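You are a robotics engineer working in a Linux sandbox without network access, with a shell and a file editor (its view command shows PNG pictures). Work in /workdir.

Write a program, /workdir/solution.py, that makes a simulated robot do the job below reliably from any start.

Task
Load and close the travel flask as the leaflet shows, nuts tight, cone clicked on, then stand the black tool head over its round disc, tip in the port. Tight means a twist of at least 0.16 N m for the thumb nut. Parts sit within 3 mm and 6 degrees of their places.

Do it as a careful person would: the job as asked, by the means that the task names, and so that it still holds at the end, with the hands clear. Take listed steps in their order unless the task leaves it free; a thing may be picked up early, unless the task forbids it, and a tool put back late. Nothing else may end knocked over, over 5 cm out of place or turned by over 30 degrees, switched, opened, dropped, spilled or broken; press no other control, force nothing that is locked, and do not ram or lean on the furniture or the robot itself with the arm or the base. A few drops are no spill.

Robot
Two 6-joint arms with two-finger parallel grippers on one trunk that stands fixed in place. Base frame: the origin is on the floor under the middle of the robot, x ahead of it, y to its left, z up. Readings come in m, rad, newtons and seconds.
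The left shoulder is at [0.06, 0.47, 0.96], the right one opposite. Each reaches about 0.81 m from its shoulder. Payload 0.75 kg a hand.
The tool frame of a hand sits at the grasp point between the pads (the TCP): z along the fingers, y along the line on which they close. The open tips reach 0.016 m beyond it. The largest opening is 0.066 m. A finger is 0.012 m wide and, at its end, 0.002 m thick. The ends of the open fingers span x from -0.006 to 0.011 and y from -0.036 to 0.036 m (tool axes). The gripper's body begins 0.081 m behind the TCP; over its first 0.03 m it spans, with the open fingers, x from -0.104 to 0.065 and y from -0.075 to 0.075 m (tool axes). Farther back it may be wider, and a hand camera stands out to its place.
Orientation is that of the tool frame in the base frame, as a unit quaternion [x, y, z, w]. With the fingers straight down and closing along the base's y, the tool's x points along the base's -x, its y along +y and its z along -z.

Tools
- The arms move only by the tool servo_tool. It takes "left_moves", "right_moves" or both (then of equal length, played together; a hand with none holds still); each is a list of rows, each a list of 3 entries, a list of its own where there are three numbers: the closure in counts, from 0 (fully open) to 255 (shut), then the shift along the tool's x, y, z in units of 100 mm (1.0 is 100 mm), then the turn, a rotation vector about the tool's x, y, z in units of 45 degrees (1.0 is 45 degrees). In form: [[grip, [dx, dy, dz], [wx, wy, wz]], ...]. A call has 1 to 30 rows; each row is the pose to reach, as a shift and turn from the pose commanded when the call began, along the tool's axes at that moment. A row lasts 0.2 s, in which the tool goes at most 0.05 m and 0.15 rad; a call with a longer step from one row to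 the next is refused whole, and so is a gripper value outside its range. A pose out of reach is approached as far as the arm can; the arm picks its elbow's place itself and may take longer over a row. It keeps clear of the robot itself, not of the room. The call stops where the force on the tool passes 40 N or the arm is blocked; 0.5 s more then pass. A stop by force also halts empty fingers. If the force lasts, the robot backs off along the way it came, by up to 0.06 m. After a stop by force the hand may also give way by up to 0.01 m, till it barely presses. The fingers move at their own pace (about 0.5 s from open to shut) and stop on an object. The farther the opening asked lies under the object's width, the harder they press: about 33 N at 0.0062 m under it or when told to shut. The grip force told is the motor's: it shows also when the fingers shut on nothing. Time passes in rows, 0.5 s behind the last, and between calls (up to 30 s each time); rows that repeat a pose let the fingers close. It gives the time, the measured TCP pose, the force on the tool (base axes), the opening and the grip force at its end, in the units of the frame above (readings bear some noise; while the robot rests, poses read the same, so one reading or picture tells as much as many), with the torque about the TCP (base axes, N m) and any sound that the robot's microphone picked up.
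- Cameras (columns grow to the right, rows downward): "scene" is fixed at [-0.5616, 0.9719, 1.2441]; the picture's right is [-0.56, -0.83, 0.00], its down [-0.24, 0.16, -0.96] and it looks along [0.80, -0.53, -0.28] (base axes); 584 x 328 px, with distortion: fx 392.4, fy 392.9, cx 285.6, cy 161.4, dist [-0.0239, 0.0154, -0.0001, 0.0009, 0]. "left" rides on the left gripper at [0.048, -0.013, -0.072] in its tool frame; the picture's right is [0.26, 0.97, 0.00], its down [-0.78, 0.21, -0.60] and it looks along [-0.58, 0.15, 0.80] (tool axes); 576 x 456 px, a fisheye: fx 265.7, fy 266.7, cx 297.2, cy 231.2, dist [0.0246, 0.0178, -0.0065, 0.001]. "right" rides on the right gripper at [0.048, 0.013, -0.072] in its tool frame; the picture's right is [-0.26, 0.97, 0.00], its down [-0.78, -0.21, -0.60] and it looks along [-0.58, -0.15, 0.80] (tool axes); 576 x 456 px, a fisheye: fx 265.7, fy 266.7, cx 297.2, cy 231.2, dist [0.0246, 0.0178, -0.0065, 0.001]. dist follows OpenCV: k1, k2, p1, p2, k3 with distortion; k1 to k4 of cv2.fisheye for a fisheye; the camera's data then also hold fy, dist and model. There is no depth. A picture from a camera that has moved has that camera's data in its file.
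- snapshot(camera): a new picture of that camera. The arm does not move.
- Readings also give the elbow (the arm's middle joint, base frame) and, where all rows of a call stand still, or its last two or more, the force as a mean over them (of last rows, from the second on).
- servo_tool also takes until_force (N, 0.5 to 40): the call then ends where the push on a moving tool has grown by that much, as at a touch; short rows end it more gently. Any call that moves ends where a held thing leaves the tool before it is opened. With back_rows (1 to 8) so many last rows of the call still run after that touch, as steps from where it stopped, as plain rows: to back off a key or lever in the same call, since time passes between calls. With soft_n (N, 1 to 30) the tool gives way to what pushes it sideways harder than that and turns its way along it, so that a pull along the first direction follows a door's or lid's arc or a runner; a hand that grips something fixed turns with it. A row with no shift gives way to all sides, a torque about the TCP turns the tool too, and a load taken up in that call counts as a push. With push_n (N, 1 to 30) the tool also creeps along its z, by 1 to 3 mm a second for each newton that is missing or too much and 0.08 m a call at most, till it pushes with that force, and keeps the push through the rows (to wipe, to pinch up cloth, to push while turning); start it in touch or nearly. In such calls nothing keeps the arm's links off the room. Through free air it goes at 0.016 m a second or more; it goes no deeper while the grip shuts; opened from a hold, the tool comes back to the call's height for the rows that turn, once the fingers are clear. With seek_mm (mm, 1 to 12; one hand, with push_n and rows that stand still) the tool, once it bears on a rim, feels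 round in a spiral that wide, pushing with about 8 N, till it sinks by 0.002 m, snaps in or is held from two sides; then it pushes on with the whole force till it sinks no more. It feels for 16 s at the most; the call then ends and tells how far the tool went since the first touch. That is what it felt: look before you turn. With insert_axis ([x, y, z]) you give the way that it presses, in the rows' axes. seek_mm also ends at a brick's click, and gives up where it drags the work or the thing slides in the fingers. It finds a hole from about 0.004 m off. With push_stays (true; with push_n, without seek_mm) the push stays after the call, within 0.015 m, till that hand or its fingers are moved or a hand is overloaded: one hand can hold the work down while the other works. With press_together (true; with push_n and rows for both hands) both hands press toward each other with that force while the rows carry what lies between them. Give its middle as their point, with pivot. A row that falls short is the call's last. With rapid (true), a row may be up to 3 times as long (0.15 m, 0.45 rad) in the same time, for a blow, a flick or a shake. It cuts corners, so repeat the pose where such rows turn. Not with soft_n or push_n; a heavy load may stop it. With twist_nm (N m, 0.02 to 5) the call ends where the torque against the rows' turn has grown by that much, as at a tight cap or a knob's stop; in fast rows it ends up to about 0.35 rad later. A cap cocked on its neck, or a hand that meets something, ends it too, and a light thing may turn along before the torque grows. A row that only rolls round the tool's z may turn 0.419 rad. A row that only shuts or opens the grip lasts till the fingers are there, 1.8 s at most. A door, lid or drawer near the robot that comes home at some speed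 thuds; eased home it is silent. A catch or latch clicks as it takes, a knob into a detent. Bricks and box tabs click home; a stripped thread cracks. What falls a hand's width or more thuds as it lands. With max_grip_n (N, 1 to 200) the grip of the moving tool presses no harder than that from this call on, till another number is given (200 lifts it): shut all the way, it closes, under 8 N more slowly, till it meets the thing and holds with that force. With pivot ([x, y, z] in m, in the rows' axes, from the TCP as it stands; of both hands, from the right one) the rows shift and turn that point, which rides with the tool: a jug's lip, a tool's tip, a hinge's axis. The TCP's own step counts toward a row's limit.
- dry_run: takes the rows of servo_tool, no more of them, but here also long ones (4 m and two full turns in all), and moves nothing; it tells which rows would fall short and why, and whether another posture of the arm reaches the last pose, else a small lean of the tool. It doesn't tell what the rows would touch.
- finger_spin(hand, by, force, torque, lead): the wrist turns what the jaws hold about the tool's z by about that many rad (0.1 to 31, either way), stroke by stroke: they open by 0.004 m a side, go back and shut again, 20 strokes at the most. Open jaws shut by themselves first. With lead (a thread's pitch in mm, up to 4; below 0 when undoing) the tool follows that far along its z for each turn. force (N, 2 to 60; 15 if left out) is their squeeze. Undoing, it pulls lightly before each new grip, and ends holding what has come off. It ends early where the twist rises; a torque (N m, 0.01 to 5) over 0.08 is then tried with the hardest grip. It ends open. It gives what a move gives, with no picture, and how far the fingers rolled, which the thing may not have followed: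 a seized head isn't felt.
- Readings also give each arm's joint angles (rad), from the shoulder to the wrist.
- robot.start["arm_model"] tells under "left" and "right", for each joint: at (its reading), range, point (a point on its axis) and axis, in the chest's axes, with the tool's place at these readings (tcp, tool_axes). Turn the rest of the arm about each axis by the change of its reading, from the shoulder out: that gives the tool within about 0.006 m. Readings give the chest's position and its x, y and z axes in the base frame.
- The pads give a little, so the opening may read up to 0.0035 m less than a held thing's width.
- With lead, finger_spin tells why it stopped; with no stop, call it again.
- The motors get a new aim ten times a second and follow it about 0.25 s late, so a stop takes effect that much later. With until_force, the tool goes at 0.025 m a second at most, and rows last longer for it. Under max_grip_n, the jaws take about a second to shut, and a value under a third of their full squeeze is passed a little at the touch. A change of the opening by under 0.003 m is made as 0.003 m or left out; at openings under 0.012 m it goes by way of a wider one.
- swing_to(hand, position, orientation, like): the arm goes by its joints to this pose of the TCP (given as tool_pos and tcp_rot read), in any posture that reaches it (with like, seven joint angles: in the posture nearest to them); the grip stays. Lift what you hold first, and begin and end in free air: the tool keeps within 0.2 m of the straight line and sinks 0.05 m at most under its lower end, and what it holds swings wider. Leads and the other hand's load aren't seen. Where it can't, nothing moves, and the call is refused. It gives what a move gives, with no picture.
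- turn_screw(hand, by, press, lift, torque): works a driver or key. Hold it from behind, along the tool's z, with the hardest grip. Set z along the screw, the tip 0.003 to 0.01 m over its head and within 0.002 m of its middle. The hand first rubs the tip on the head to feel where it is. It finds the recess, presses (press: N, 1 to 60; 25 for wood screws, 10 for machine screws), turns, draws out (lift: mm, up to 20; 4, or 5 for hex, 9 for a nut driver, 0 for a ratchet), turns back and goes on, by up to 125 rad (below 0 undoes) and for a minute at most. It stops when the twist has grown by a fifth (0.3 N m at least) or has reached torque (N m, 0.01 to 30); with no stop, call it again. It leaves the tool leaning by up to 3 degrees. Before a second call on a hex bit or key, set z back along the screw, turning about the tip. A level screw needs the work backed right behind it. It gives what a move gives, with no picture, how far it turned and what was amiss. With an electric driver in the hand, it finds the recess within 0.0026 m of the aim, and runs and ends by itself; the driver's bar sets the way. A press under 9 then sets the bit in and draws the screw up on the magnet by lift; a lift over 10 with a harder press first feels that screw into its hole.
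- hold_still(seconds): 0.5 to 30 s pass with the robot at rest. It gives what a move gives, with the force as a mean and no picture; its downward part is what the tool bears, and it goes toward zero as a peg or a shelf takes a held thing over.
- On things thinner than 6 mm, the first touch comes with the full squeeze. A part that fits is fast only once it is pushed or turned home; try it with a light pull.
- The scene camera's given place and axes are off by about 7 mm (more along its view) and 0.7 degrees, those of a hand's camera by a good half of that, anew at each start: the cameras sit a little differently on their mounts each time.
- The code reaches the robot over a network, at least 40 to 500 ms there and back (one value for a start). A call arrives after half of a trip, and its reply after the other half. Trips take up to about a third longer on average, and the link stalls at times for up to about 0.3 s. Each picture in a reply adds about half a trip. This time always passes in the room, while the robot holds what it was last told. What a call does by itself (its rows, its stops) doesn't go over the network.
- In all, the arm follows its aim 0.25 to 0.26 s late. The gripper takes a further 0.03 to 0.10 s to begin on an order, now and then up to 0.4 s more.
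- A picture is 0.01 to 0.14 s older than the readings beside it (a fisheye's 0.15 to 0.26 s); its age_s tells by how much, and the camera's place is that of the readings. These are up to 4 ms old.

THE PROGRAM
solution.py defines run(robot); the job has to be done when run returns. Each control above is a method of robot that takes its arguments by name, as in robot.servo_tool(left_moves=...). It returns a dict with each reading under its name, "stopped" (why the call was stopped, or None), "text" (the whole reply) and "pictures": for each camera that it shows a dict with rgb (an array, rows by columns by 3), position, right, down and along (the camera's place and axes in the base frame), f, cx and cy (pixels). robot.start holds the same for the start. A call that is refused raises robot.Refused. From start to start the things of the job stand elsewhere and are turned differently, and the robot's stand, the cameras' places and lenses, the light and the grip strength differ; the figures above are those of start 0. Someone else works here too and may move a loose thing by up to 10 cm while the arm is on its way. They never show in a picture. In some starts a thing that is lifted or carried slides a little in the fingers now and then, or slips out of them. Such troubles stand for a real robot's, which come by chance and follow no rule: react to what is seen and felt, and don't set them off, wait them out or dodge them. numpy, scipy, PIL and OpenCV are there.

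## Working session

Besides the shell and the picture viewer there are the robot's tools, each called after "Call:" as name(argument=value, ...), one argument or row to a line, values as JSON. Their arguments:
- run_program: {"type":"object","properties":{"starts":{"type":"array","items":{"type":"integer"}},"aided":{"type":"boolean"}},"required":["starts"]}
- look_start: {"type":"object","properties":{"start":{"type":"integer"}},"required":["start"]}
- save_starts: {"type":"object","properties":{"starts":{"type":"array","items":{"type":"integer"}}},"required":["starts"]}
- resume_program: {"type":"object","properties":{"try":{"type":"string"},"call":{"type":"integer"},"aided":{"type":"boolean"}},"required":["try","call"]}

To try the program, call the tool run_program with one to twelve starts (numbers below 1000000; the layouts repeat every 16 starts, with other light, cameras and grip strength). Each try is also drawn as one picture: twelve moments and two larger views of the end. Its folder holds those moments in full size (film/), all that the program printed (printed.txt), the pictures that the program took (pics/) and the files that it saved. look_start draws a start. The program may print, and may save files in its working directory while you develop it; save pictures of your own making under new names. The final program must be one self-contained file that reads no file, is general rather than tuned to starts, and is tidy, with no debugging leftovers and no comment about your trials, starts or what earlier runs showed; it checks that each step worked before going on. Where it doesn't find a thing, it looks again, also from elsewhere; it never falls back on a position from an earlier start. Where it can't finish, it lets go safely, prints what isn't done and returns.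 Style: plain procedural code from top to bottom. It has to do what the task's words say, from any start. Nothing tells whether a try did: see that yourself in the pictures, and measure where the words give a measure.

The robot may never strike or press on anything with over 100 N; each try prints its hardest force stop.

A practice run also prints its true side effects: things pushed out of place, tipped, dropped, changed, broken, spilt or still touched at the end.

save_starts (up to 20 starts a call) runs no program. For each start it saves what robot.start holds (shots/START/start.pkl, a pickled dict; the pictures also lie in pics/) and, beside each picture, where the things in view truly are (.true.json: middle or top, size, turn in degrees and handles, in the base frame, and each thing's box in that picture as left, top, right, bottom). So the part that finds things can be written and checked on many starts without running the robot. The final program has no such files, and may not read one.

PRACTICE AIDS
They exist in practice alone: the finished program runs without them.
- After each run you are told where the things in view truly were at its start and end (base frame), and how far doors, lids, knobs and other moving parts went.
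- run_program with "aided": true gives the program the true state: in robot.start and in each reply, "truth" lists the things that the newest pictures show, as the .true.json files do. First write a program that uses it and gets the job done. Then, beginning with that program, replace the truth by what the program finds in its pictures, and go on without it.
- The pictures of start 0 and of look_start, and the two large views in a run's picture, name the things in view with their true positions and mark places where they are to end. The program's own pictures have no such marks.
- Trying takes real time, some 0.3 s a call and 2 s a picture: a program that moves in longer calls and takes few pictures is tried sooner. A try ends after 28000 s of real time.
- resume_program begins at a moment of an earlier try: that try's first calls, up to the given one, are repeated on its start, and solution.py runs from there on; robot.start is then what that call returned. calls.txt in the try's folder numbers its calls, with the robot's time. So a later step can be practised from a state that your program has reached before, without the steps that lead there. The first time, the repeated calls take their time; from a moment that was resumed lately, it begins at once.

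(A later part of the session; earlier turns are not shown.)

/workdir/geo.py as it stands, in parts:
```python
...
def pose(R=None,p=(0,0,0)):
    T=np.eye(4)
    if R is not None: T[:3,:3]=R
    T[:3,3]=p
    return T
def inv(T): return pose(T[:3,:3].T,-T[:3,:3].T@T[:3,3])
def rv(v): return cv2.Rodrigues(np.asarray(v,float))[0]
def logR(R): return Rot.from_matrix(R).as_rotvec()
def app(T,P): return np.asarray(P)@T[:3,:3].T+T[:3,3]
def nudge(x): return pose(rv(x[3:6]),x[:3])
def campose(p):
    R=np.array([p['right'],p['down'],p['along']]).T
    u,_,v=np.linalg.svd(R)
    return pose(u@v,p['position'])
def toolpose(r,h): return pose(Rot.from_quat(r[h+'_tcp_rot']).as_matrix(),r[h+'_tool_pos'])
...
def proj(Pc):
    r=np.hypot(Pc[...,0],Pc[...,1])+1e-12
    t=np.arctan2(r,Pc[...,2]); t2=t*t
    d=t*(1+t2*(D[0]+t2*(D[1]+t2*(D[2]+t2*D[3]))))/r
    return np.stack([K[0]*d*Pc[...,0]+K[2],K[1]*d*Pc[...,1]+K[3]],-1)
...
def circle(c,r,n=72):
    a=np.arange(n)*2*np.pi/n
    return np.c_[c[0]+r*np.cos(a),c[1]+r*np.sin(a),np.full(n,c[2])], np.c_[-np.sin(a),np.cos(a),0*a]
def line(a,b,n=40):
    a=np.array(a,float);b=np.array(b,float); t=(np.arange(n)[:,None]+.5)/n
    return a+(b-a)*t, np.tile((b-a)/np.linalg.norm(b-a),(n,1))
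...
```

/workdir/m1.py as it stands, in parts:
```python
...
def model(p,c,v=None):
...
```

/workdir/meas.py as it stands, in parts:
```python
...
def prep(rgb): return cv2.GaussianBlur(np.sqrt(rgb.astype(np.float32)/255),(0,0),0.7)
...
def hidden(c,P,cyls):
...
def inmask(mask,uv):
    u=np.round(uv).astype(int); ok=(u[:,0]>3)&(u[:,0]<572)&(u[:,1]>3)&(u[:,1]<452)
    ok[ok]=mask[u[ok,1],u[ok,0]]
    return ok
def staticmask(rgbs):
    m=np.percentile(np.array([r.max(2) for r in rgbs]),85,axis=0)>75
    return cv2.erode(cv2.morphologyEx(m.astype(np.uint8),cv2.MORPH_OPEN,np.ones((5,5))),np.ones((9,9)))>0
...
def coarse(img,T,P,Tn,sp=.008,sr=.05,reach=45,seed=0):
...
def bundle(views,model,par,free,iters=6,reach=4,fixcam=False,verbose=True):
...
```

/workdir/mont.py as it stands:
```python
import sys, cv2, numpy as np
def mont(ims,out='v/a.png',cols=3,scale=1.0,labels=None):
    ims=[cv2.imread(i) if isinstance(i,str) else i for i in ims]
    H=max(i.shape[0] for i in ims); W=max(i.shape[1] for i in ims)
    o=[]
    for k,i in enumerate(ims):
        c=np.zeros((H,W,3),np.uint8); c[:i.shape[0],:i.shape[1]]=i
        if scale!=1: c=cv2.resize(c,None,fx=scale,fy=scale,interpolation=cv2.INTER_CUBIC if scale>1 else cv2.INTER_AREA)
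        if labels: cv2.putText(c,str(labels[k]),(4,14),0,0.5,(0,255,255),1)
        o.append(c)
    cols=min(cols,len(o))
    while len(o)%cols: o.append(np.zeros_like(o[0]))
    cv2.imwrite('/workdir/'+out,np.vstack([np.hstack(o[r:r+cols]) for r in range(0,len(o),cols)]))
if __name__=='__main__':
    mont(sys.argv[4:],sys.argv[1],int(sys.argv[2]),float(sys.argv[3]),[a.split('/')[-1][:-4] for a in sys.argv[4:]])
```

View /workdir/v/a.png

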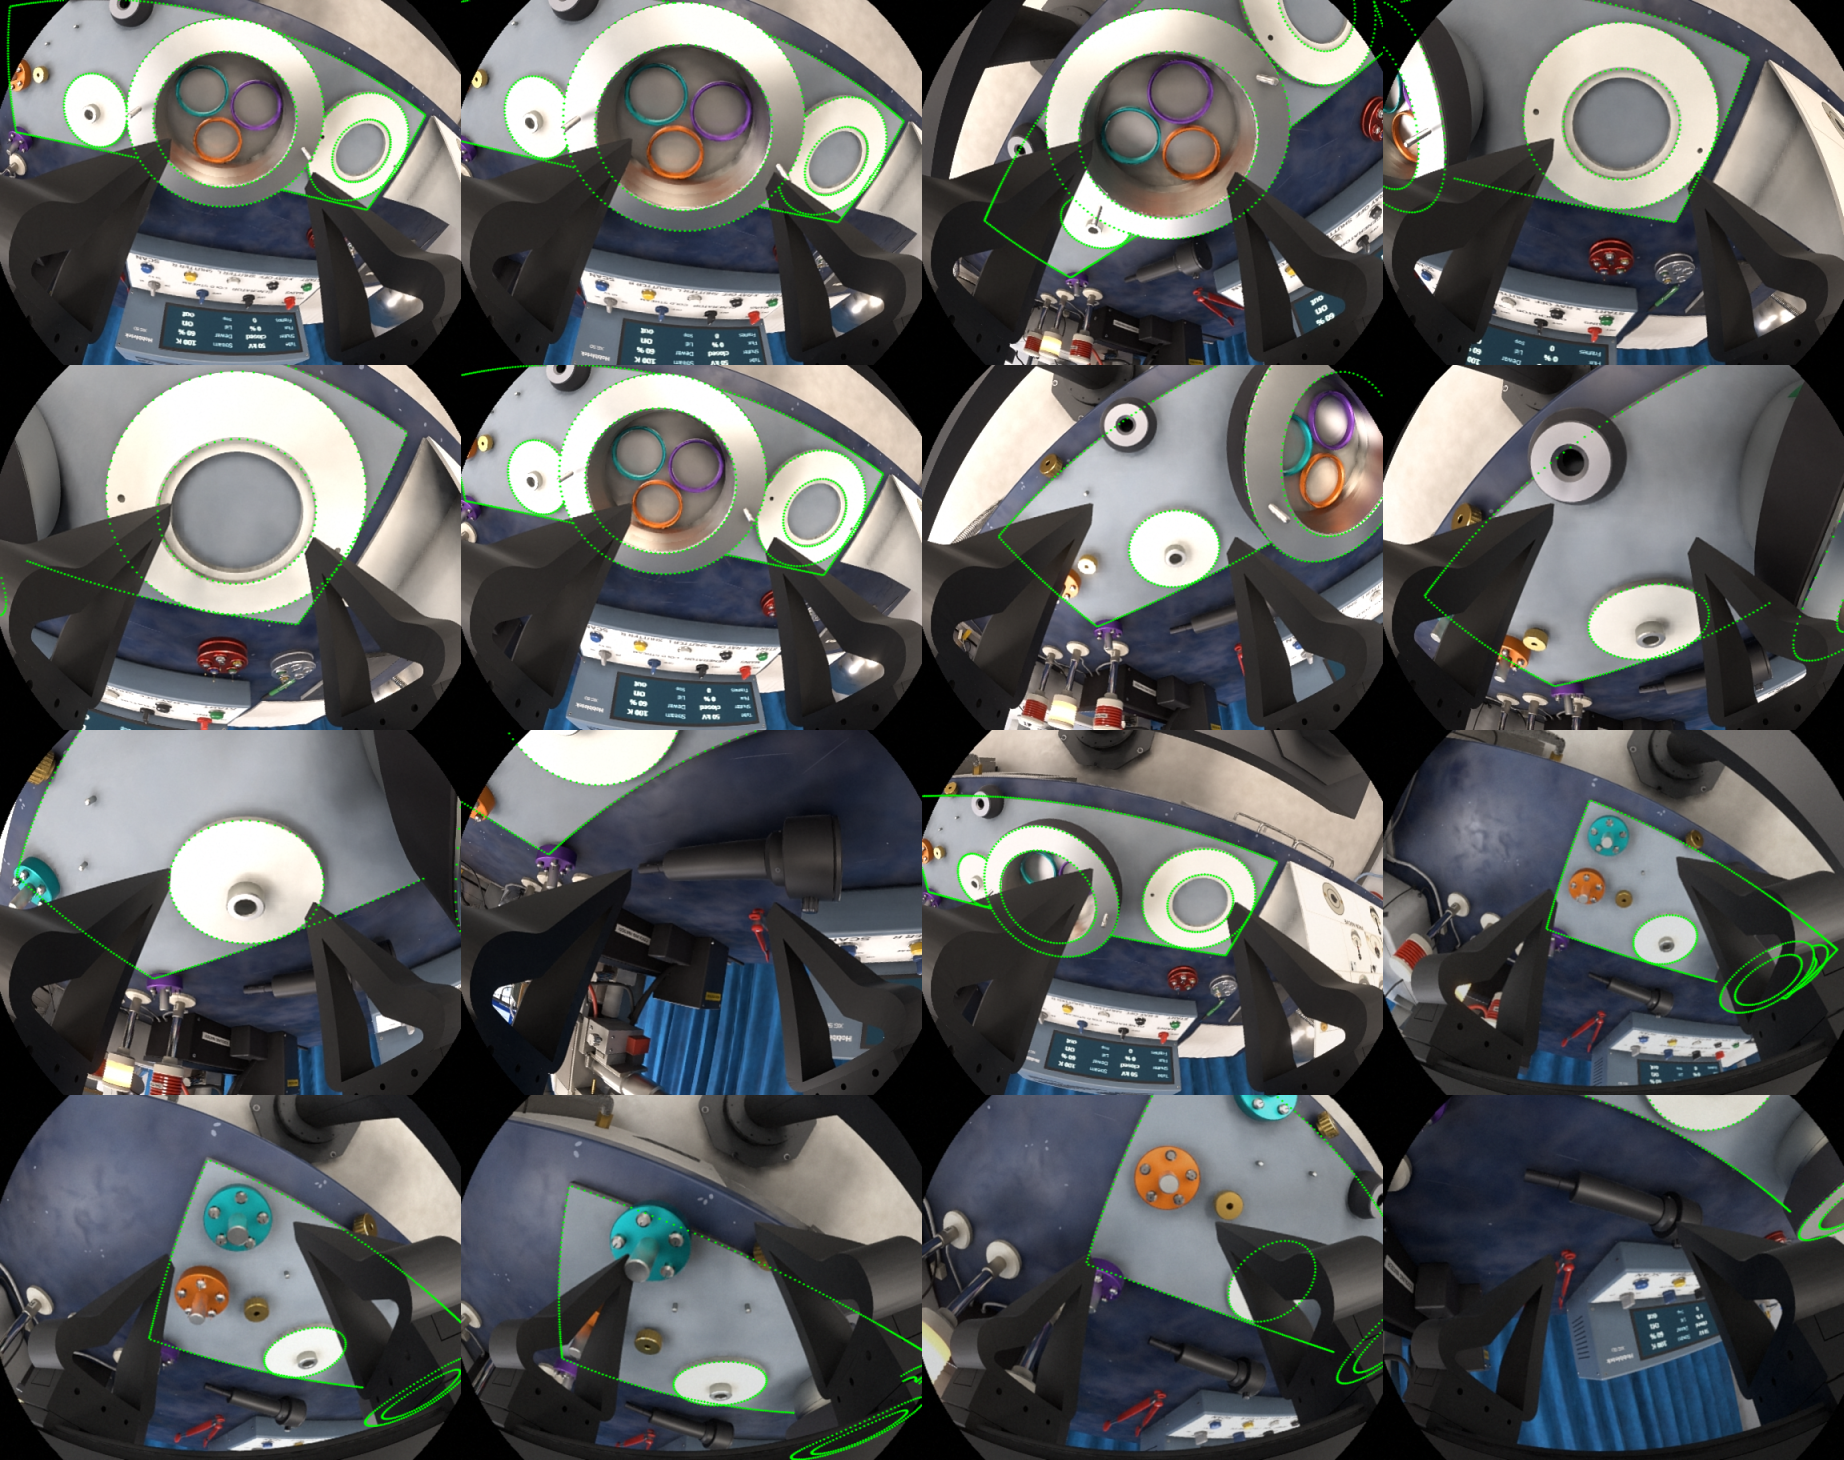

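```bash
cd /workdir; cat > kin.py <<'EOF'
from geo import *
JI=[0,1,3,4,5,6]
class Kin:
    def __init__(s,model,chest=(0,0,.96)):
        s.q0=np.array(model['at'])[JI]; s.pt=np.array(model['point'])[JI]+chest; a=np.array(model['axis'])[JI]; s.ax=a/np.linalg.norm(a,axis=1,keepdims=True)
        s.lim=np.array(model['range'])[JI]
        u,_,v=np.linalg.svd(np.array(model['tool_axes']).T); s.T0=pose(u@v,np.array(model['tcp'])+chest)
    def chain(s,q):
        T=np.eye(4); pts=[];axs=[]
        for i in range(6):
            pts.append(app(T,s.pt[i])); axs.append(T[:3,:3]@s.ax[i])
            R=rv(s.ax[i]*(q[i]-s.q0[i])); T=T@pose(R,s.pt[i]-R@s.pt[i])
        return T@s.T0,np.array(pts),np.array(axs)
    def fk(s,q): return s.chain(q)[0]
def tilted(yaw,tilt=0,az=0):
    return (Rot.from_rotvec(np.radians(tilt)*np.array([np.sin(np.radians(az)),-np.cos(np.radians(az)),0]))*Rot.from_euler('z',yaw,degrees=True)*Rot.from_quat([0,1,0,0])).as_matrix()
EOF
python3 - <<'EOF'
import sys; sys.path.insert(0,'/workdir')
from kin import *
log=pickle.load(open('/workdir/runs/004_start3/log.pkl','rb'))
st=log[0][1]
for h in('left','right'):
    k=Kin(st['arm_model'][h])
    T,p,a=k.chain(np.zeros(6)); print(h,'zero'); print(T); print(np.c_[p,a])
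    for t,r in log:
        if t.startswith('swing') :
            E=inv(toolpose(r,h))@k.fk(np.array(r[h+'_joint angles'])[JI]); print(np.round(E[:3,3]*1000,1),np.round(np.degrees(logR(E[:3,:3])),2),end=';')
    print()
EOF
cat > exp_cal.py <<'EOF'
from kin import *
def run(robot):
    rng=np.random.default_rng(1)
    log=[('start',robot.start)]
    tr={t['name']:t for t in robot.start['truth']}
    F=np.array(tr['travel flask']['centre'][:2])
    def swing(h,p,R):
        try: log.append(('swing',dict(robot.swing_to(hand=h,position=list(p),orientation=Rot.from_matrix(R).as_quat().tolist()),cmd=pose(R,p)))); return True
        except robot.Refused as e: return False
    def snap(h,tag='snap'):
        log.append(('hold',robot.hold_still(seconds=0.6))); log.append((tag,robot.snapshot(camera=h)))
    for h,sy in(('left',.47),('right',-.47)):
        S=np.array([.06,sy]); n=0
        while n<30:
            if h=='left': p=np.r_[F+rng.uniform([-.15,-.2],[.05,.2]),rng.uniform(.985,1.06)]
            else: p=np.r_[F+rng.uniform([-.15,-.38],[.0,-.1]),rng.uniform(.985,1.06)]
            d=p[:2]-S; az=np.degrees(np.arctan2(d[1],d[0]))
            R=tilted(az+rng.uniform(-100,100),rng.uniform(-10,35),az+rng.uniform(-50,50))
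            w=p-.2*R[:,2]
            if np.linalg.norm(w-[.06,sy,.96])>.595: continue
            c=p+R@[.048,0,-.072]; al=R@[-.58,0,.8]
            hit=c+al*(.808-c[2])/al[2]
            if al[2]>-.6 or abs(hit[0]-F[0])>.13 or abs(hit[1]-F[1])>.38: continue
            if not swing(h,p,R): continue
            snap(h); n+=1
            if n%3==0:
                v=rng.normal(size=6); v[:3]*=.05; v[3:]*=.05
                log.append(('servo',robot.servo_tool(**{h+'_moves':[[0,v[:3].tolist(),v[3:].tolist()]]*2}))); snap(h)
        if h=='left': swing(h,np.r_[F+[0.0,.22],.99],tilted(0)); swing(h,np.r_[F+[0.0,.225],.87],tilted(0))
        else: swing(h,np.r_[F+[-.05,-.26],.99],tilted(60)); swing(h,np.r_[F+[-.05,-.26],.885],tilted(70))
        for g in(0,50,100,150,200,230,255,200,100,0):
            log.append(('grip',dict(robot.servo_tool(**{h+'_moves':[[g,[0,0,0],[0,0,0]]]*2}),g=g))); snap(h,'finger')
            print(g,log[-2][1][h+'_width'],log[-2][1][h+'_gripper_force'],end='; ')
        swing(h,np.r_[.3,sy*.8,1.05],tilted(0))
    pickle.dump(log,open('log.pkl','wb'))
EOF
cat > solution.py <<'EOF'
import sys; sys.path.insert(0,'/workdir')
from exp_cal import run
EOF
```

```text
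left zero
[[ 1.      0.0009 -0.0008  0.1194]
 [-0.0009  1.      0.      0.4701]
 [ 0.0008 -0.      1.      1.7598]
 [ 0.      0.      0.      1.    ]]
[[ 0.06    0.47    0.912   0.      0.     -1.    ]
 [ 0.06    0.47    0.96   -0.      1.      0.    ]
 [ 0.1195  0.4701  1.26   -0.      1.      0.    ]
 [ 0.1195  0.47    1.46    0.0001 -0.0001 -1.    ]
 [ 0.1195  0.47    1.56    0.      1.     -0.0001]
 [ 0.1194  0.47    1.6647  0.0001 -0.0001 -1.    ]]
[0.3 0.  0.1] [-0.09 -0.06  0.01];[ 0.1  0.2 -0.3] [-0.01  0.    0.08];[ 0.   0.3 -0.2] [-0.05 -0.1  -0.08];[-0.3  0.1 -0.2] [ 0.04 -0.02 -0.07];[ 0.3 -0.1  0.1] [-0.01  0.05  0.01];[ 0.  -0.2 -0.1] [ 0.01 -0.07  0.  ];[ 0.  -0.2 -0.1] [-0.09  0.01 -0.08];[ 0.3 -0.1  0.2] [ 0.04  0.07 -0.05];[-0.6  0.8 -0.3] [-0.03 -0.05 -0.  ];[0.  0.2 0.1] [0.07 0.06 0.07];[ 0.2 -0.4 -0. ] [ 0.08  0.   -0.  ];[ 0.  -0.2 -0. ] [ 0.   -0.04  0.12];[-0.2 -0.2 -0.1] [ 0.   -0.04  0.12];[ 0.1 -0.   0.4] [-0.06  0.06  0.12];[-0.  -0.1  0.4] [-0.06  0.06  0.12];[ 0.  -0.2 -0.3] [ 0.   -0.04  0.12];[-0.1 -0.3 -0.3] [ 0.12 -0.04  0.12];
right zero
[[ 1.     -0.0008 -0.0007  0.1195]
 [ 0.0008  1.     -0.0001 -0.47  ]
 [ 0.0007  0.0001  1.      1.7597]
 [ 0.      0.      0.      1.    ]]
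[[ 0.06   -0.47    0.9119  0.      0.      1.    ]
 [ 0.06   -0.47    0.96    0.      1.      0.    ]
 [ 0.1195 -0.47    1.26    0.      1.     -0.    ]
 [ 0.1196 -0.47    1.46   -0.      0.      1.    ]
 [ 0.1196 -0.47    1.56   -0.      1.      0.    ]
 [ 0.1196 -0.47    1.6647  0.0001 -0.0001  1.    ]]
[ 0.   0.2 -0.4] [-0.14 -0.09  0.11];[ 0.   0.1 -0.3] [-0.14 -0.09  0.11];[0.1 0.1 0.5] [0.04 0.06 0.11];[ 0.1 -0.   0.5] [0.04 0.06 0.11];[-0.1  0.2 -0.1] [-0.05 -0.02  0.11];[0.  0.2 0.1] [-0.05 -0.02  0.11];[0.  0.2 0.1] [-0.05  0.1   0.11];[0.  0.1 0.1] [-0.05  0.1   0.11];[0.  0.1 0.1] [-0.05  0.1   0.11];[0.  0.1 0.1] [-0.05  0.1   0.11];[ 0.  -0.   0.2] [-0.05  0.1   0.11];[ 0.   0.1 -0.3] [ 0.04 -0.01 -0.1 ];[ 0.6 -0.1 -0. ] [0.   0.17 0.06];[-0.3  0.4  0.1] [-0.03 -0.06  0.03];[-0.2  0.5 -0.5] [-0.01 -0.07  0.02];[0.8 0.8 0.4] [-0.03  0.11 -0.13];[-0.   0.1  0.4] [ 0.08  0.02 -0.02];
```

Call:
run_program(
  starts=[9,12],
  aided=true,
)

```text
start 9: the program ran to its end; ended at 281 s after 306 calls; force stops 0; side effects: none; picture: runs/005_start9/film.png
truly, at the start (base frame, m): orange mini puck middle [0.401, -0.186, 0.83], turned 35.0 degrees; purple mini puck middle [0.493, -0.16, 0.83], turned -90.0 degrees; teal mini puck middle [0.325, -0.169, 0.83], turned -178.0 degrees; small ring lid middle [0.415, 0.405, 0.814], turned -90.0 degrees; small round disc middle [0.46, -0.005, 0.818], turned -90.0 degrees; tool head middle [0.605, -0.004, 0.825], turned 147.0 degrees; thumb nut middle [0.443, -0.088, 0.815], turned -157.0 degrees; thumb nut middle [0.376, -0.052, 0.815], turned -19.0 degrees; port cone middle [0.314, 0.025, 0.821], turned 150.0 degrees; travel flask middle [0.415, 0.18, 0.864], turned -90.0 degrees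; flask board middle [0.415, 0.155, 0.808], turned -90.0 degrees; x-ray lamp middle [0.564, -0.3, 0.885], turned -90.0 degrees; left shutter lamp middle [0.602, -0.223, 0.885], turned -90.0 degrees; right shutter lamp middle [0.549, -0.376, 0.885], turned -90.0 degrees; left mirror knob middle [0.69, -0.238, 1.039], turned to 0.0 degrees (shut -150.0, open 150.0)
truly, at the end (base frame, m): orange mini puck middle [0.401, -0.186, 0.83], turned 35.0 degrees; purple mini puck middle [0.493, -0.16, 0.83], turned -90.0 degrees; teal mini puck middle [0.325, -0.169, 0.83], turned -178.0 degrees; small ring lid middle [0.415, 0.405, 0.814], turned -90.0 degrees; small round disc middle [0.46, -0.005, 0.818], turned -90.0 degrees; tool head middle [0.605, -0.004, 0.825], turned 147.0 degrees; thumb nut middle [0.443, -0.088, 0.815], turned -157.0 degrees; thumb nut middle [0.376, -0.052, 0.815], turned -19.0 degrees; port cone middle [0.314, 0.025, 0.821], turned 150.0 degrees; right shutter lamp middle [0.549, -0.376, 0.885], turned -90.0 degrees; cream cable tag middle [0.368, -0.554, 0.834], turned to -0.0 degrees (shut -70.0, open 70.0); yellow cable tag middle [0.381, -0.548, 0.825], turned to 0.0 degrees (shut -70.0, open 70.0); travel flask middle [0.415, 0.18, 0.864], turned -90.0 degrees; x-ray lamp middle [0.564, -0.3, 0.885], turned -90.0 degrees; small spot lamp middle [0.598, -0.516, 0.943], turned -90.0 degrees; flask board middle [0.415, 0.155, 0.808], turned -90.0 degrees
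truly, parts that move: left mirror knob turns from -150 (shut) to 150 (open) degrees: 0 at the start, 0 to 0 on the way, 0 at the end; right shutter button slides from 0 (shut) to 3 (open) mm: -0 at the start, -0 to -0 on the way, -0 at the end; left shutter button slides from 0 (shut) to 3 (open) mm: -0 at the start, -0 to -0 on the way, -0 at the end; scan button slides from 0 (shut) to 3 (open) mm: -0 at the start, -0 to -0 on the way, -0 at the end; x-ray start button slides from 0 (shut) to 3 (open) mm: -0 at the start, -0 to -0 on the way, -0 at the end; cream cable tag turns from -70 (shut) to 70 (open) degrees: -0 at the start, -0 to -0 on the way, -0 at the end; yellow cable tag turns from -70 (shut) to 70 (open) degrees: 0 at the start, 0 to 0 on the way, 0 at the end
0 0.0659 0.0; 50 0.053 0.1; 100 0.0401 0.1; 150 0.027 0.0; 200 0.0141 0.0; 230 0.0061 0.0; 255 0.0 25.2; 200 0.0141 0.1; 100 0.0401 0.2; 0 0.0659 0.1; 0 0.0659 0.1; 50 0.053 0.0; 100 0.0401 0.0; 150 0.027 0.2; 200 0.0141 0.1; 230 0.0061 0.0; 255 0.0 25.1; 200 0.0141 0.1; 100 0.0401 0.0; 0 0.0659 0.2;

start 12: the program ran to its end; ended at 320 s after 306 calls; force stops 0; side effects: none; picture: runs/005_start12/film.png
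truly, at the start (base frame, m): orange mini puck middle [0.415, -0.26, 0.83], turned -90.0 degrees; purple mini puck middle [0.493, -0.26, 0.83], turned -90.0 degrees; teal mini puck middle [0.337, -0.26, 0.83], turned -90.0 degrees; small ring lid middle [0.415, 0.305, 0.814], turned -90.0 degrees; small round disc middle [0.46, -0.105, 0.818], turned -90.0 degrees; tool head middle [0.605, -0.104, 0.825], turned 147.0 degrees; thumb nut middle [0.313, -0.137, 0.815], turned -38.0 degrees; thumb nut middle [0.488, -0.209, 0.815], turned 83.0 degrees; port cone middle [0.306, -0.067, 0.821], turned -154.0 degrees; travel flask middle [0.415, 0.08, 0.864], turned -90.0 degrees; x-ray lamp middle [0.563, -0.4, 0.885], turned -90.0 degrees; right shutter lamp middle [0.549, -0.476, 0.885], turned -90.0 degrees; flask board middle [0.415, 0.055, 0.808], turned -90.0 degrees; left shutter lamp middle [0.602, -0.323, 0.885], turned -90.0 degrees; left mirror knob middle [0.69, -0.338, 1.039], turned to 0.0 degrees (shut -150.0, open 150.0); small spot lamp middle [0.598, -0.616, 0.943], turned -90.0 degrees
truly, at the end (base frame, m): orange mini puck middle [0.415, -0.26, 0.83], turned -90.0 degrees; purple mini puck middle [0.493, -0.26, 0.83], turned -90.0 degrees; teal mini puck middle [0.337, -0.26, 0.83], turned -90.0 degrees; small ring lid middle [0.398, 0.261, 0.814], turned -90.0 degrees; small round disc middle [0.46, -0.105, 0.818], turned -90.0 degrees; tool head middle [0.605, -0.104, 0.825], turned 147.0 degrees; thumb nut middle [0.313, -0.137, 0.815], turned -38.0 degrees; port cone middle [0.306, -0.067, 0.821], turned -154.0 degrees; x-ray lamp middle [0.563, -0.4, 0.885], turned -90.0 degrees; right shutter lamp middle [0.549, -0.476, 0.885], turned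 -90.0 degrees; left shutter lamp middle [0.602, -0.323, 0.885], turned -90.0 degrees; flask leaflet middle [0.399, 0.665, 0.933], turned -86.0 degrees; cream cable tag middle [0.368, -0.654, 0.834], turned to -0.0 degrees (shut -70.0, open 70.0); yellow cable tag middle [0.381, -0.648, 0.825], turned to 0.0 degrees (shut -70.0, open 70.0); white sample pin middle [0.59, 0.333, 0.831], turned -90.0 degrees; travel flask middle [0.415, 0.08, 0.864], turned -90.0 degrees
truly, parts that move: left mirror knob turns from -150 (shut) to 150 (open) degrees: 0 at the start, 0 to 0 on the way, 0 at the end; right shutter button slides from 0 (shut) to 3 (open) mm: -0 at the start, -0 to -0 on the way, -0 at the end; right mirror knob turns from -150 (shut) to 150 (open) degrees: 40 at the start, 40 to 40 on the way, 40 at the end; scan button slides from 0 (shut) to 3 (open) mm: -0 at the start, -0 to -0 on the way, -0 at the end; yellow cable tag turns from -70 (shut) to 70 (open) degrees: 0 at the start, 0 to 0 on the way, 0 at the end; cream cable tag turns from -70 (shut) to 70 (open) degrees: -0 at the start, -0 to -0 on the way, -0 at the end
0 0.0659 0.2; 50 0.0529 0.1; 100 0.0399 0.0; 150 0.0271 0.0; 200 0.0141 0.1; 230 0.0061 0.0; 255 0.0 25.5; 200 0.0141 0.0; 100 0.0399 0.0; 0 0.0659 0.1; 0 0.0659 0.0; 50 0.0529 0.0; 100 0.0399 0.0; 150 0.0271 0.1; 200 0.0141 0.1; 230 0.0061 0.0; 255 0.0 26.2; 200 0.0141 0.0; 100 0.0399 0.0; 0 0.0659 0.1;
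```

```bash
cd /workdir; cat > m2.py <<'EOF'
from meas import *
from kin import *
def load(run,tags=('snap',)):
    log=pickle.load(open(f'/workdir/runs/{run}/log.pkl','rb')); views=[]
    tr={t['name']:t for t in log[0][1]['truth']}
    for k,(t,r) in enumerate(log):
        if t in tags:
            h,p=list(r['pictures'].items())[0]
            for x in r['truth']: tr={**tr,x['name']:x}
            views.append(dict(h=h,rgb=p['rgb'],img=prep(p['rgb']),T0=campose(p),T=campose(p),rd=log[k-1][1],prev=log[k-2],tr=tr,run=run,tag=t,k=k))
    for h in('left','right'):
        m=staticmask([v['rgb'] for v in views if v['h']==h])
        for v in views:
            if v['h']==h: v['mask']=m
    return log,views
par=dict(zt=.898,ro=.0968,ri=.069,lz=.82,lro=.0968,lri=.048,lrr=.0563,lzr=.816,dr=.0554,dz=.817,zr=.826,rr=.028,tx=-.019,ty=-.029,px=-.019,py=.029,ox=.033,oy=0,rb=.098,zb=.87,bw=.11,bl=-.38,br=.33,ex=-.15)
def model(p,c,v):
    fx,fy=v['tr']['travel flask']['centre'][:2]; lx,ly=v['tr']['small ring lid']['centre'][:2]; dx,dy=v['tr']['small round disc']['centre'][:2]
    occ=[(fx,fy,.808,p['zt']-.001,.08),(fx,fy,.872,p['zt']-.001,.099)]
    M={}
    def add(k,C,o=occ): M[k]=(C[0],C[1],~hidden(c,C[0],o))
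    add('fo',circle((fx,fy,p['zt']),p['ro'],120),[]); add('fi',circle((fx,fy,p['zt']),p['ri'],90),[])
    add('lo',circle((lx,ly,p['lz']),p['lro'],100)); add('lr',circle((lx,ly,p['lz']),p['lrr']))
    add('do',circle((dx,dy,p['dz']),p['dr']))
    x0,x1,y0,y1=fx-p['bw'],fx+p['bw'],fy+p['bl'],fy+p['br']
    add('b0',line((x0,y0,.808),(x0,y1,.808),140)); add('b1',line((x1,y0,.808),(x1,y1,.808),140))
    add('b2',line((x0,y0,.808),(x1,y0,.808),50)); add('b3',line((x0,y1,.808),(x1,y1,.808),50))
    return M
def align(v,par=par,model=model):
    for it in range(2):
        M=model(par,v['T'][:3,3],v); P=np.vstack([m[0][m[2]] for m in M.values()]); Tn=np.vstack([m[1][m[2]] for m in M.values()])
        ok=inmask(v['mask'],proj(app(inv(v['T']),P)))
        v['T']=coarse(v['img'],v['T'],P[ok],Tn[ok],*((.008,.05,45) if it==0 else (.004,.02,20)))
if __name__=='__main__':
  for run in('005_start9','005_start12'):
    log,views=load(run)
    for v in views: align(v)
    bundle(views,model,par,['zt','ro','ri','lz','lro','lrr','dr','dz'],iters=8,reach=5)
    print([ (v['n'],round(float(v['rms']),2)) for v in views if v['rms']>.33 or v['n']<150])
    pickle.dump([v['T'] for v in views],open(f'T_{run}.pkl','wb'))
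EOF
time python3 m2.py
```

```text
zt=898.23(0.02) ro=97.11(0.01) ri=68.03(0.01) lz=820.80(0.02) lro=96.57(0.01) lrr=56.60(0.01) dr=55.32(0.01) dz=817.76(0.02)
b0:+0.18/0.27 b1:-0.06/0.13 b2:+0.13/0.31 b3:-0.14/0.27 do:+0.01/0.14 fi:-0.14/0.66 fo:+0.02/0.19 lo:+0.04/0.25 lr:-0.07/0.40
[(488, 0.34), (520, 0.38), (429, 0.4), (482, 0.36), (559, 0.36), (445, 0.37), (339, 0.34), (486, 0.34)]
zt=897.78(0.02) ro=97.27(0.01) ri=68.10(0.01) lz=820.78(0.02) lro=96.57(0.01) lrr=56.49(0.02) dr=55.86(0.01) dz=817.41(0.03)
b0:+0.16/0.28 b1:-0.06/0.13 b2:+0.09/0.22 b3:-0.04/0.17 do:+0.03/0.24 fi:-0.09/0.78 fo:+0.01/0.25 lo:+0.05/0.28 lr:-0.00/0.47
[(374, 0.35), (522, 0.39), (454, 0.43), (450, 0.44), (512, 0.37), (455, 0.36), (465, 0.36), (478, 0.35), (522, 0.39), (336, 0.44), (413, 0.35), (436, 0.35), (462, 0.35), (294, 0.34)]
real	0m52.788s
user	1m38.:00s
sys	0m1.257s
```

```bash
cd /workdir; export OMP_NUM_THREADS=1; cat > m3.py <<'EOF'
from m2 import *
def tau(k,q):
    T,pts,axs=k.chain(q)
    ms=[(.8,(pts[1]+pts[2])/2,2),(.4,(pts[2]+pts[3])/2,3),(.4,(pts[3]+pts[4])/2,4),(.2,(pts[4]+pts[5])/2,5),(.7,app(T,[-.01,0,-.09]),6)]
    return np.array([sum(np.cross(c-pts[i],[0,0,-9.81*m])@axs[i] for m,c,n in ms if n>i) for i in range(6)])
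for run in('005_start9','005_start12'):
    log,views=load(run); Ts=pickle.load(open(f'T_{run}.pkl','rb'))
    for v,T in zip(views,Ts): v['T']=T
    for h in('left','right'):
        k=Kin(log[0][1]['arm_model'][h]); V=[v for v in views if v['h']==h]
        M0=np.mean([inv(toolpose(v['rd'],h))@v['T0'] for v in V],0); u,_,w=np.linalg.svd(M0[:3,:3]); M0[:3,:3]=u@w
        Q=np.array([np.array(v['rd'][h+'_joint angles'])[JI] for v in V]); TA=np.array([tau(k,q) for q in Q])
        dq=np.sign(np.diff(np.vstack([k.q0,Q]),axis=0))
        def res(x,mode):
            r=[]
            for v,q,t,s in zip(V,Q,TA,dq):
                d=x[:6]+(mode>=1)*x[12:18]*t+(mode>=2)*x[18:24]*s+(mode>=3)*(x[24:30]*np.sin(q)+x[30:36]*np.cos(q))
                A=(nudge(x[36:42]) if mode>=4 else np.eye(4))@k.fk(q+d)@inv(k.fk(q))@v['T0']@inv(M0)@nudge(x[6:12])@M0
                E=inv(A)@v['T']; r.append(np.r_[E[:3,3]*1000,logR(E[:3,:3])*200])
            return np.r_[np.ravel(r),x*np.r_[[5]*6,[100]*3,[50]*3,[10]*30]]
        for mode in range(5):
            s=least_squares(res,np.zeros(42),args=(mode,),loss='soft_l1',f_scale=.5); r=s.fun[:-42].reshape(-1,6)
            print(run,h,mode,'mad',np.round(1.48*np.median(abs(r),0),2))
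            if mode in(2,4):
                x=s.x; print('   off',np.round(np.degrees(x[:6]),2),'mount',np.round(x[6:9]*1000,1),np.round(np.degrees(x[9:12]),2),'comp',np.round(np.degrees(x[12:18]),2),'back',np.round(np.degrees(x[18:24]),2))
            if mode==4: print('   sin',np.round(np.degrees(x[24:30]),2),'cos',np.round(np.degrees(x[30:36]),2),'base',np.round(x[36:39]*1000,1),np.round(np.degrees(x[39:42]),2))
EOF
time python3 m3.py
```

```text
005_start9 left 0 mad [1.57 1.14 0.62 0.55 0.85 0.37]
005_start9 left 1 mad [1.49 1.11 0.58 0.53 0.82 0.4 ]
005_start9 left 2 mad [1.29 1.02 0.51 0.49 0.82 0.44]
   off [-0.46 -0.02 -0.78  1.02  0.63 -1.43] mount [ 4.3  1.  -6.7] [-0.18  0.25 -0.03] comp [-0.    0.02  0.08  0.33  0.09  5.65] back [-0.04 -0.02  0.01 -0.    0.   -0.05]
005_start9 left 3 mad [1.08 0.72 0.56 0.53 0.71 0.42]
005_start9 left 4 mad [1.11 0.68 0.56 0.4  0.79 0.31]
   off [-1.56  2.81 -2.37  1.71 -0.02 -1.29] mount [3.9 0.7 0.7] [-0.14  0.1  -0.04] comp [-0.   -0.65  0.85  3.75  0.75 -1.62] back [-0.03 -0.03 -0.01  0.    0.   -0.03]
   sin [ 0.9   4.29 -0.14  2.41 -0.63 -0.06] cos [ 0.98  1.4  -0.31 -0.54 -0.66 -0.01] base [13.  -3.9 16.7] [-0.31 -0.64  0.02]
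005_start9 right 0 mad [0.59 0.62 0.9  0.29 0.53 0.27]
005_start9 right 1 mad [0.43 0.48 0.6  0.31 0.36 0.31]
005_start9 right 2 mad [0.36 0.55 0.53 0.29 0.38 0.32]
   off [ 1.17 -0.56  1.27 -2.13 -0.48  2.63] mount [-1.5  0.5 -3.4] [-0.5  -0.1   0.06] comp [-0.    0.06 -0.4   0.36  0.18  6.11] back [-0.01  0.    0.04  0.    0.02  0.01]
005_start9 right 3 mad [0.37 0.51 0.33 0.32 0.36 0.31]
005_start9 right 4 mad [0.39 0.39 0.4  0.21 0.31 0.23]
   off [ 0.31 -0.02 -1.37 -2.72 -1.27  2.32] mount [-1.9  0.4 -0.2] [-0.46 -0.1   0.01] comp [ 0.   -0.03  0.28  0.88  0.44  1.57] back [-0.01  0.01  0.02 -0.    0.01 -0.  ]
   sin [ 0.55  0.56 -0.26  0.44  0.2  -0.02] cos [ 0.58  0.3  -0.58  0.52 -0.47  0.04] base [-11.5  -7.9   6.5] [-0.38  0.49 -0.26]
005_start12 left 0 mad [0.59 1.06 0.44 0.35 0.4  0.32]
005_start12 left 1 mad [0.63 0.92 0.4  0.4  0.43 0.35]
005_start12 left 2 mad [0.63 0.82 0.38 0.36 0.41 0.34]
   off [-1.11 -0.59 -1.    2.71  0.45  1.33] mount [ 4.9  1.2 -7.4] [-0.28 -0.43 -0.03] comp [0.   0.02 0.18 0.16 0.09 0.93] back [-0.01  0.    0.02 -0.01 -0.01 -0.03]
005_start12 left 3 mad [0.51 0.84 0.47 0.36 0.43 0.32]
005_start12 left 4 mad [0.6  0.7  0.5  0.34 0.5  0.23]
   off [-1.2   0.39 -1.69  2.45  0.17  1.59] mount [ 4.7  0.8 -4.7] [-0.26 -0.53 -0.02] comp [ 0.    0.04  0.29  2.26  0.69 -1.05] back [-0.02 -0.    0.01 -0.   -0.01 -0.01]
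   sin [ 0.45 -0.25  0.56  1.44 -0.25 -0.09] cos [ 0.5  -1.   -0.2   0.04 -0.53 -0.07] base [-2.4  2.5  6.6] [0.06 0.31 0.37]
005_start12 right 0 mad [1.15 0.62 1.38 0.6  0.68 0.48]
005_start12 right 1 mad [1.25 0.76 0.83 0.65 0.59 0.54]
005_start12 right 2 mad [1.18 0.66 0.85 0.63 0.66 0.46]
   off [-0.05 -0.51  1.02  0.77  0.68  0.15] mount [ 1.1  0.4 -4.5] [-0.29 -0.07 -0.  ] comp [-0.    0.06 -0.4   0.44  0.77 11.  ] back [ 0.03 -0.06 -0.08  0.01 -0.07  0.04]
005_start12 right 3 mad [1.15 0.73 0.47 0.6  0.55 0.53]
005_start12 right 4 mad [0.63 0.66 0.34 0.38 0.36 0.33]
   off [ 0.21  0.35  0.4   1.28 -0.18 -0.32] mount [ 0.7  0.1 -2. ] [-0.26 -0.07 -0.02] comp [ 0.    0.1  -0.31  0.94  0.7   0.7 ] back [ 0.02 -0.02 -0.02  0.02 -0.02  0.05]
   sin [-0.69 -0.61 -0.04  0.41  0.   -0.  ] cos [-0.32  0.49 -0.27 -0.11 -0.23  0.13] base [ 1.3 -5.2  8.1] [-0.09 -0.41  0.07]
real	2m26.424s
user	2m25.660s
sys	0m0.702s
```

```bash
cd /workdir; export OMP_NUM_THREADS=1; python3 - <<'EOF'
from m2 import *
log,views=load('005_start9',('finger',))
g=lambda im:(255*(im/255.)**.6).astype(np.uint8)
mont([g(big(views[i]['rgb'],1)) for i in(0,2,4,6,10,12,14,16)],cols=4,scale=.8)
log,views=load('004_start3')
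def crop(i,x,y,w,s): return big(views[i]['rgb'][y:y+w,x:x+w],s)
mont([crop(2,110,100,100,5),crop(2,340,90,100,5),crop(2,200,60,100,5),crop(5,120,110,125,4),crop(8,175,50,125,4),crop(9,260,170,100,5),crop(14,175,115,125,4),crop(13,420,130,62,8),crop(15,350,100,62,8)],'v/b.png',cols=3)
EOF
```

```text
(no output)
```

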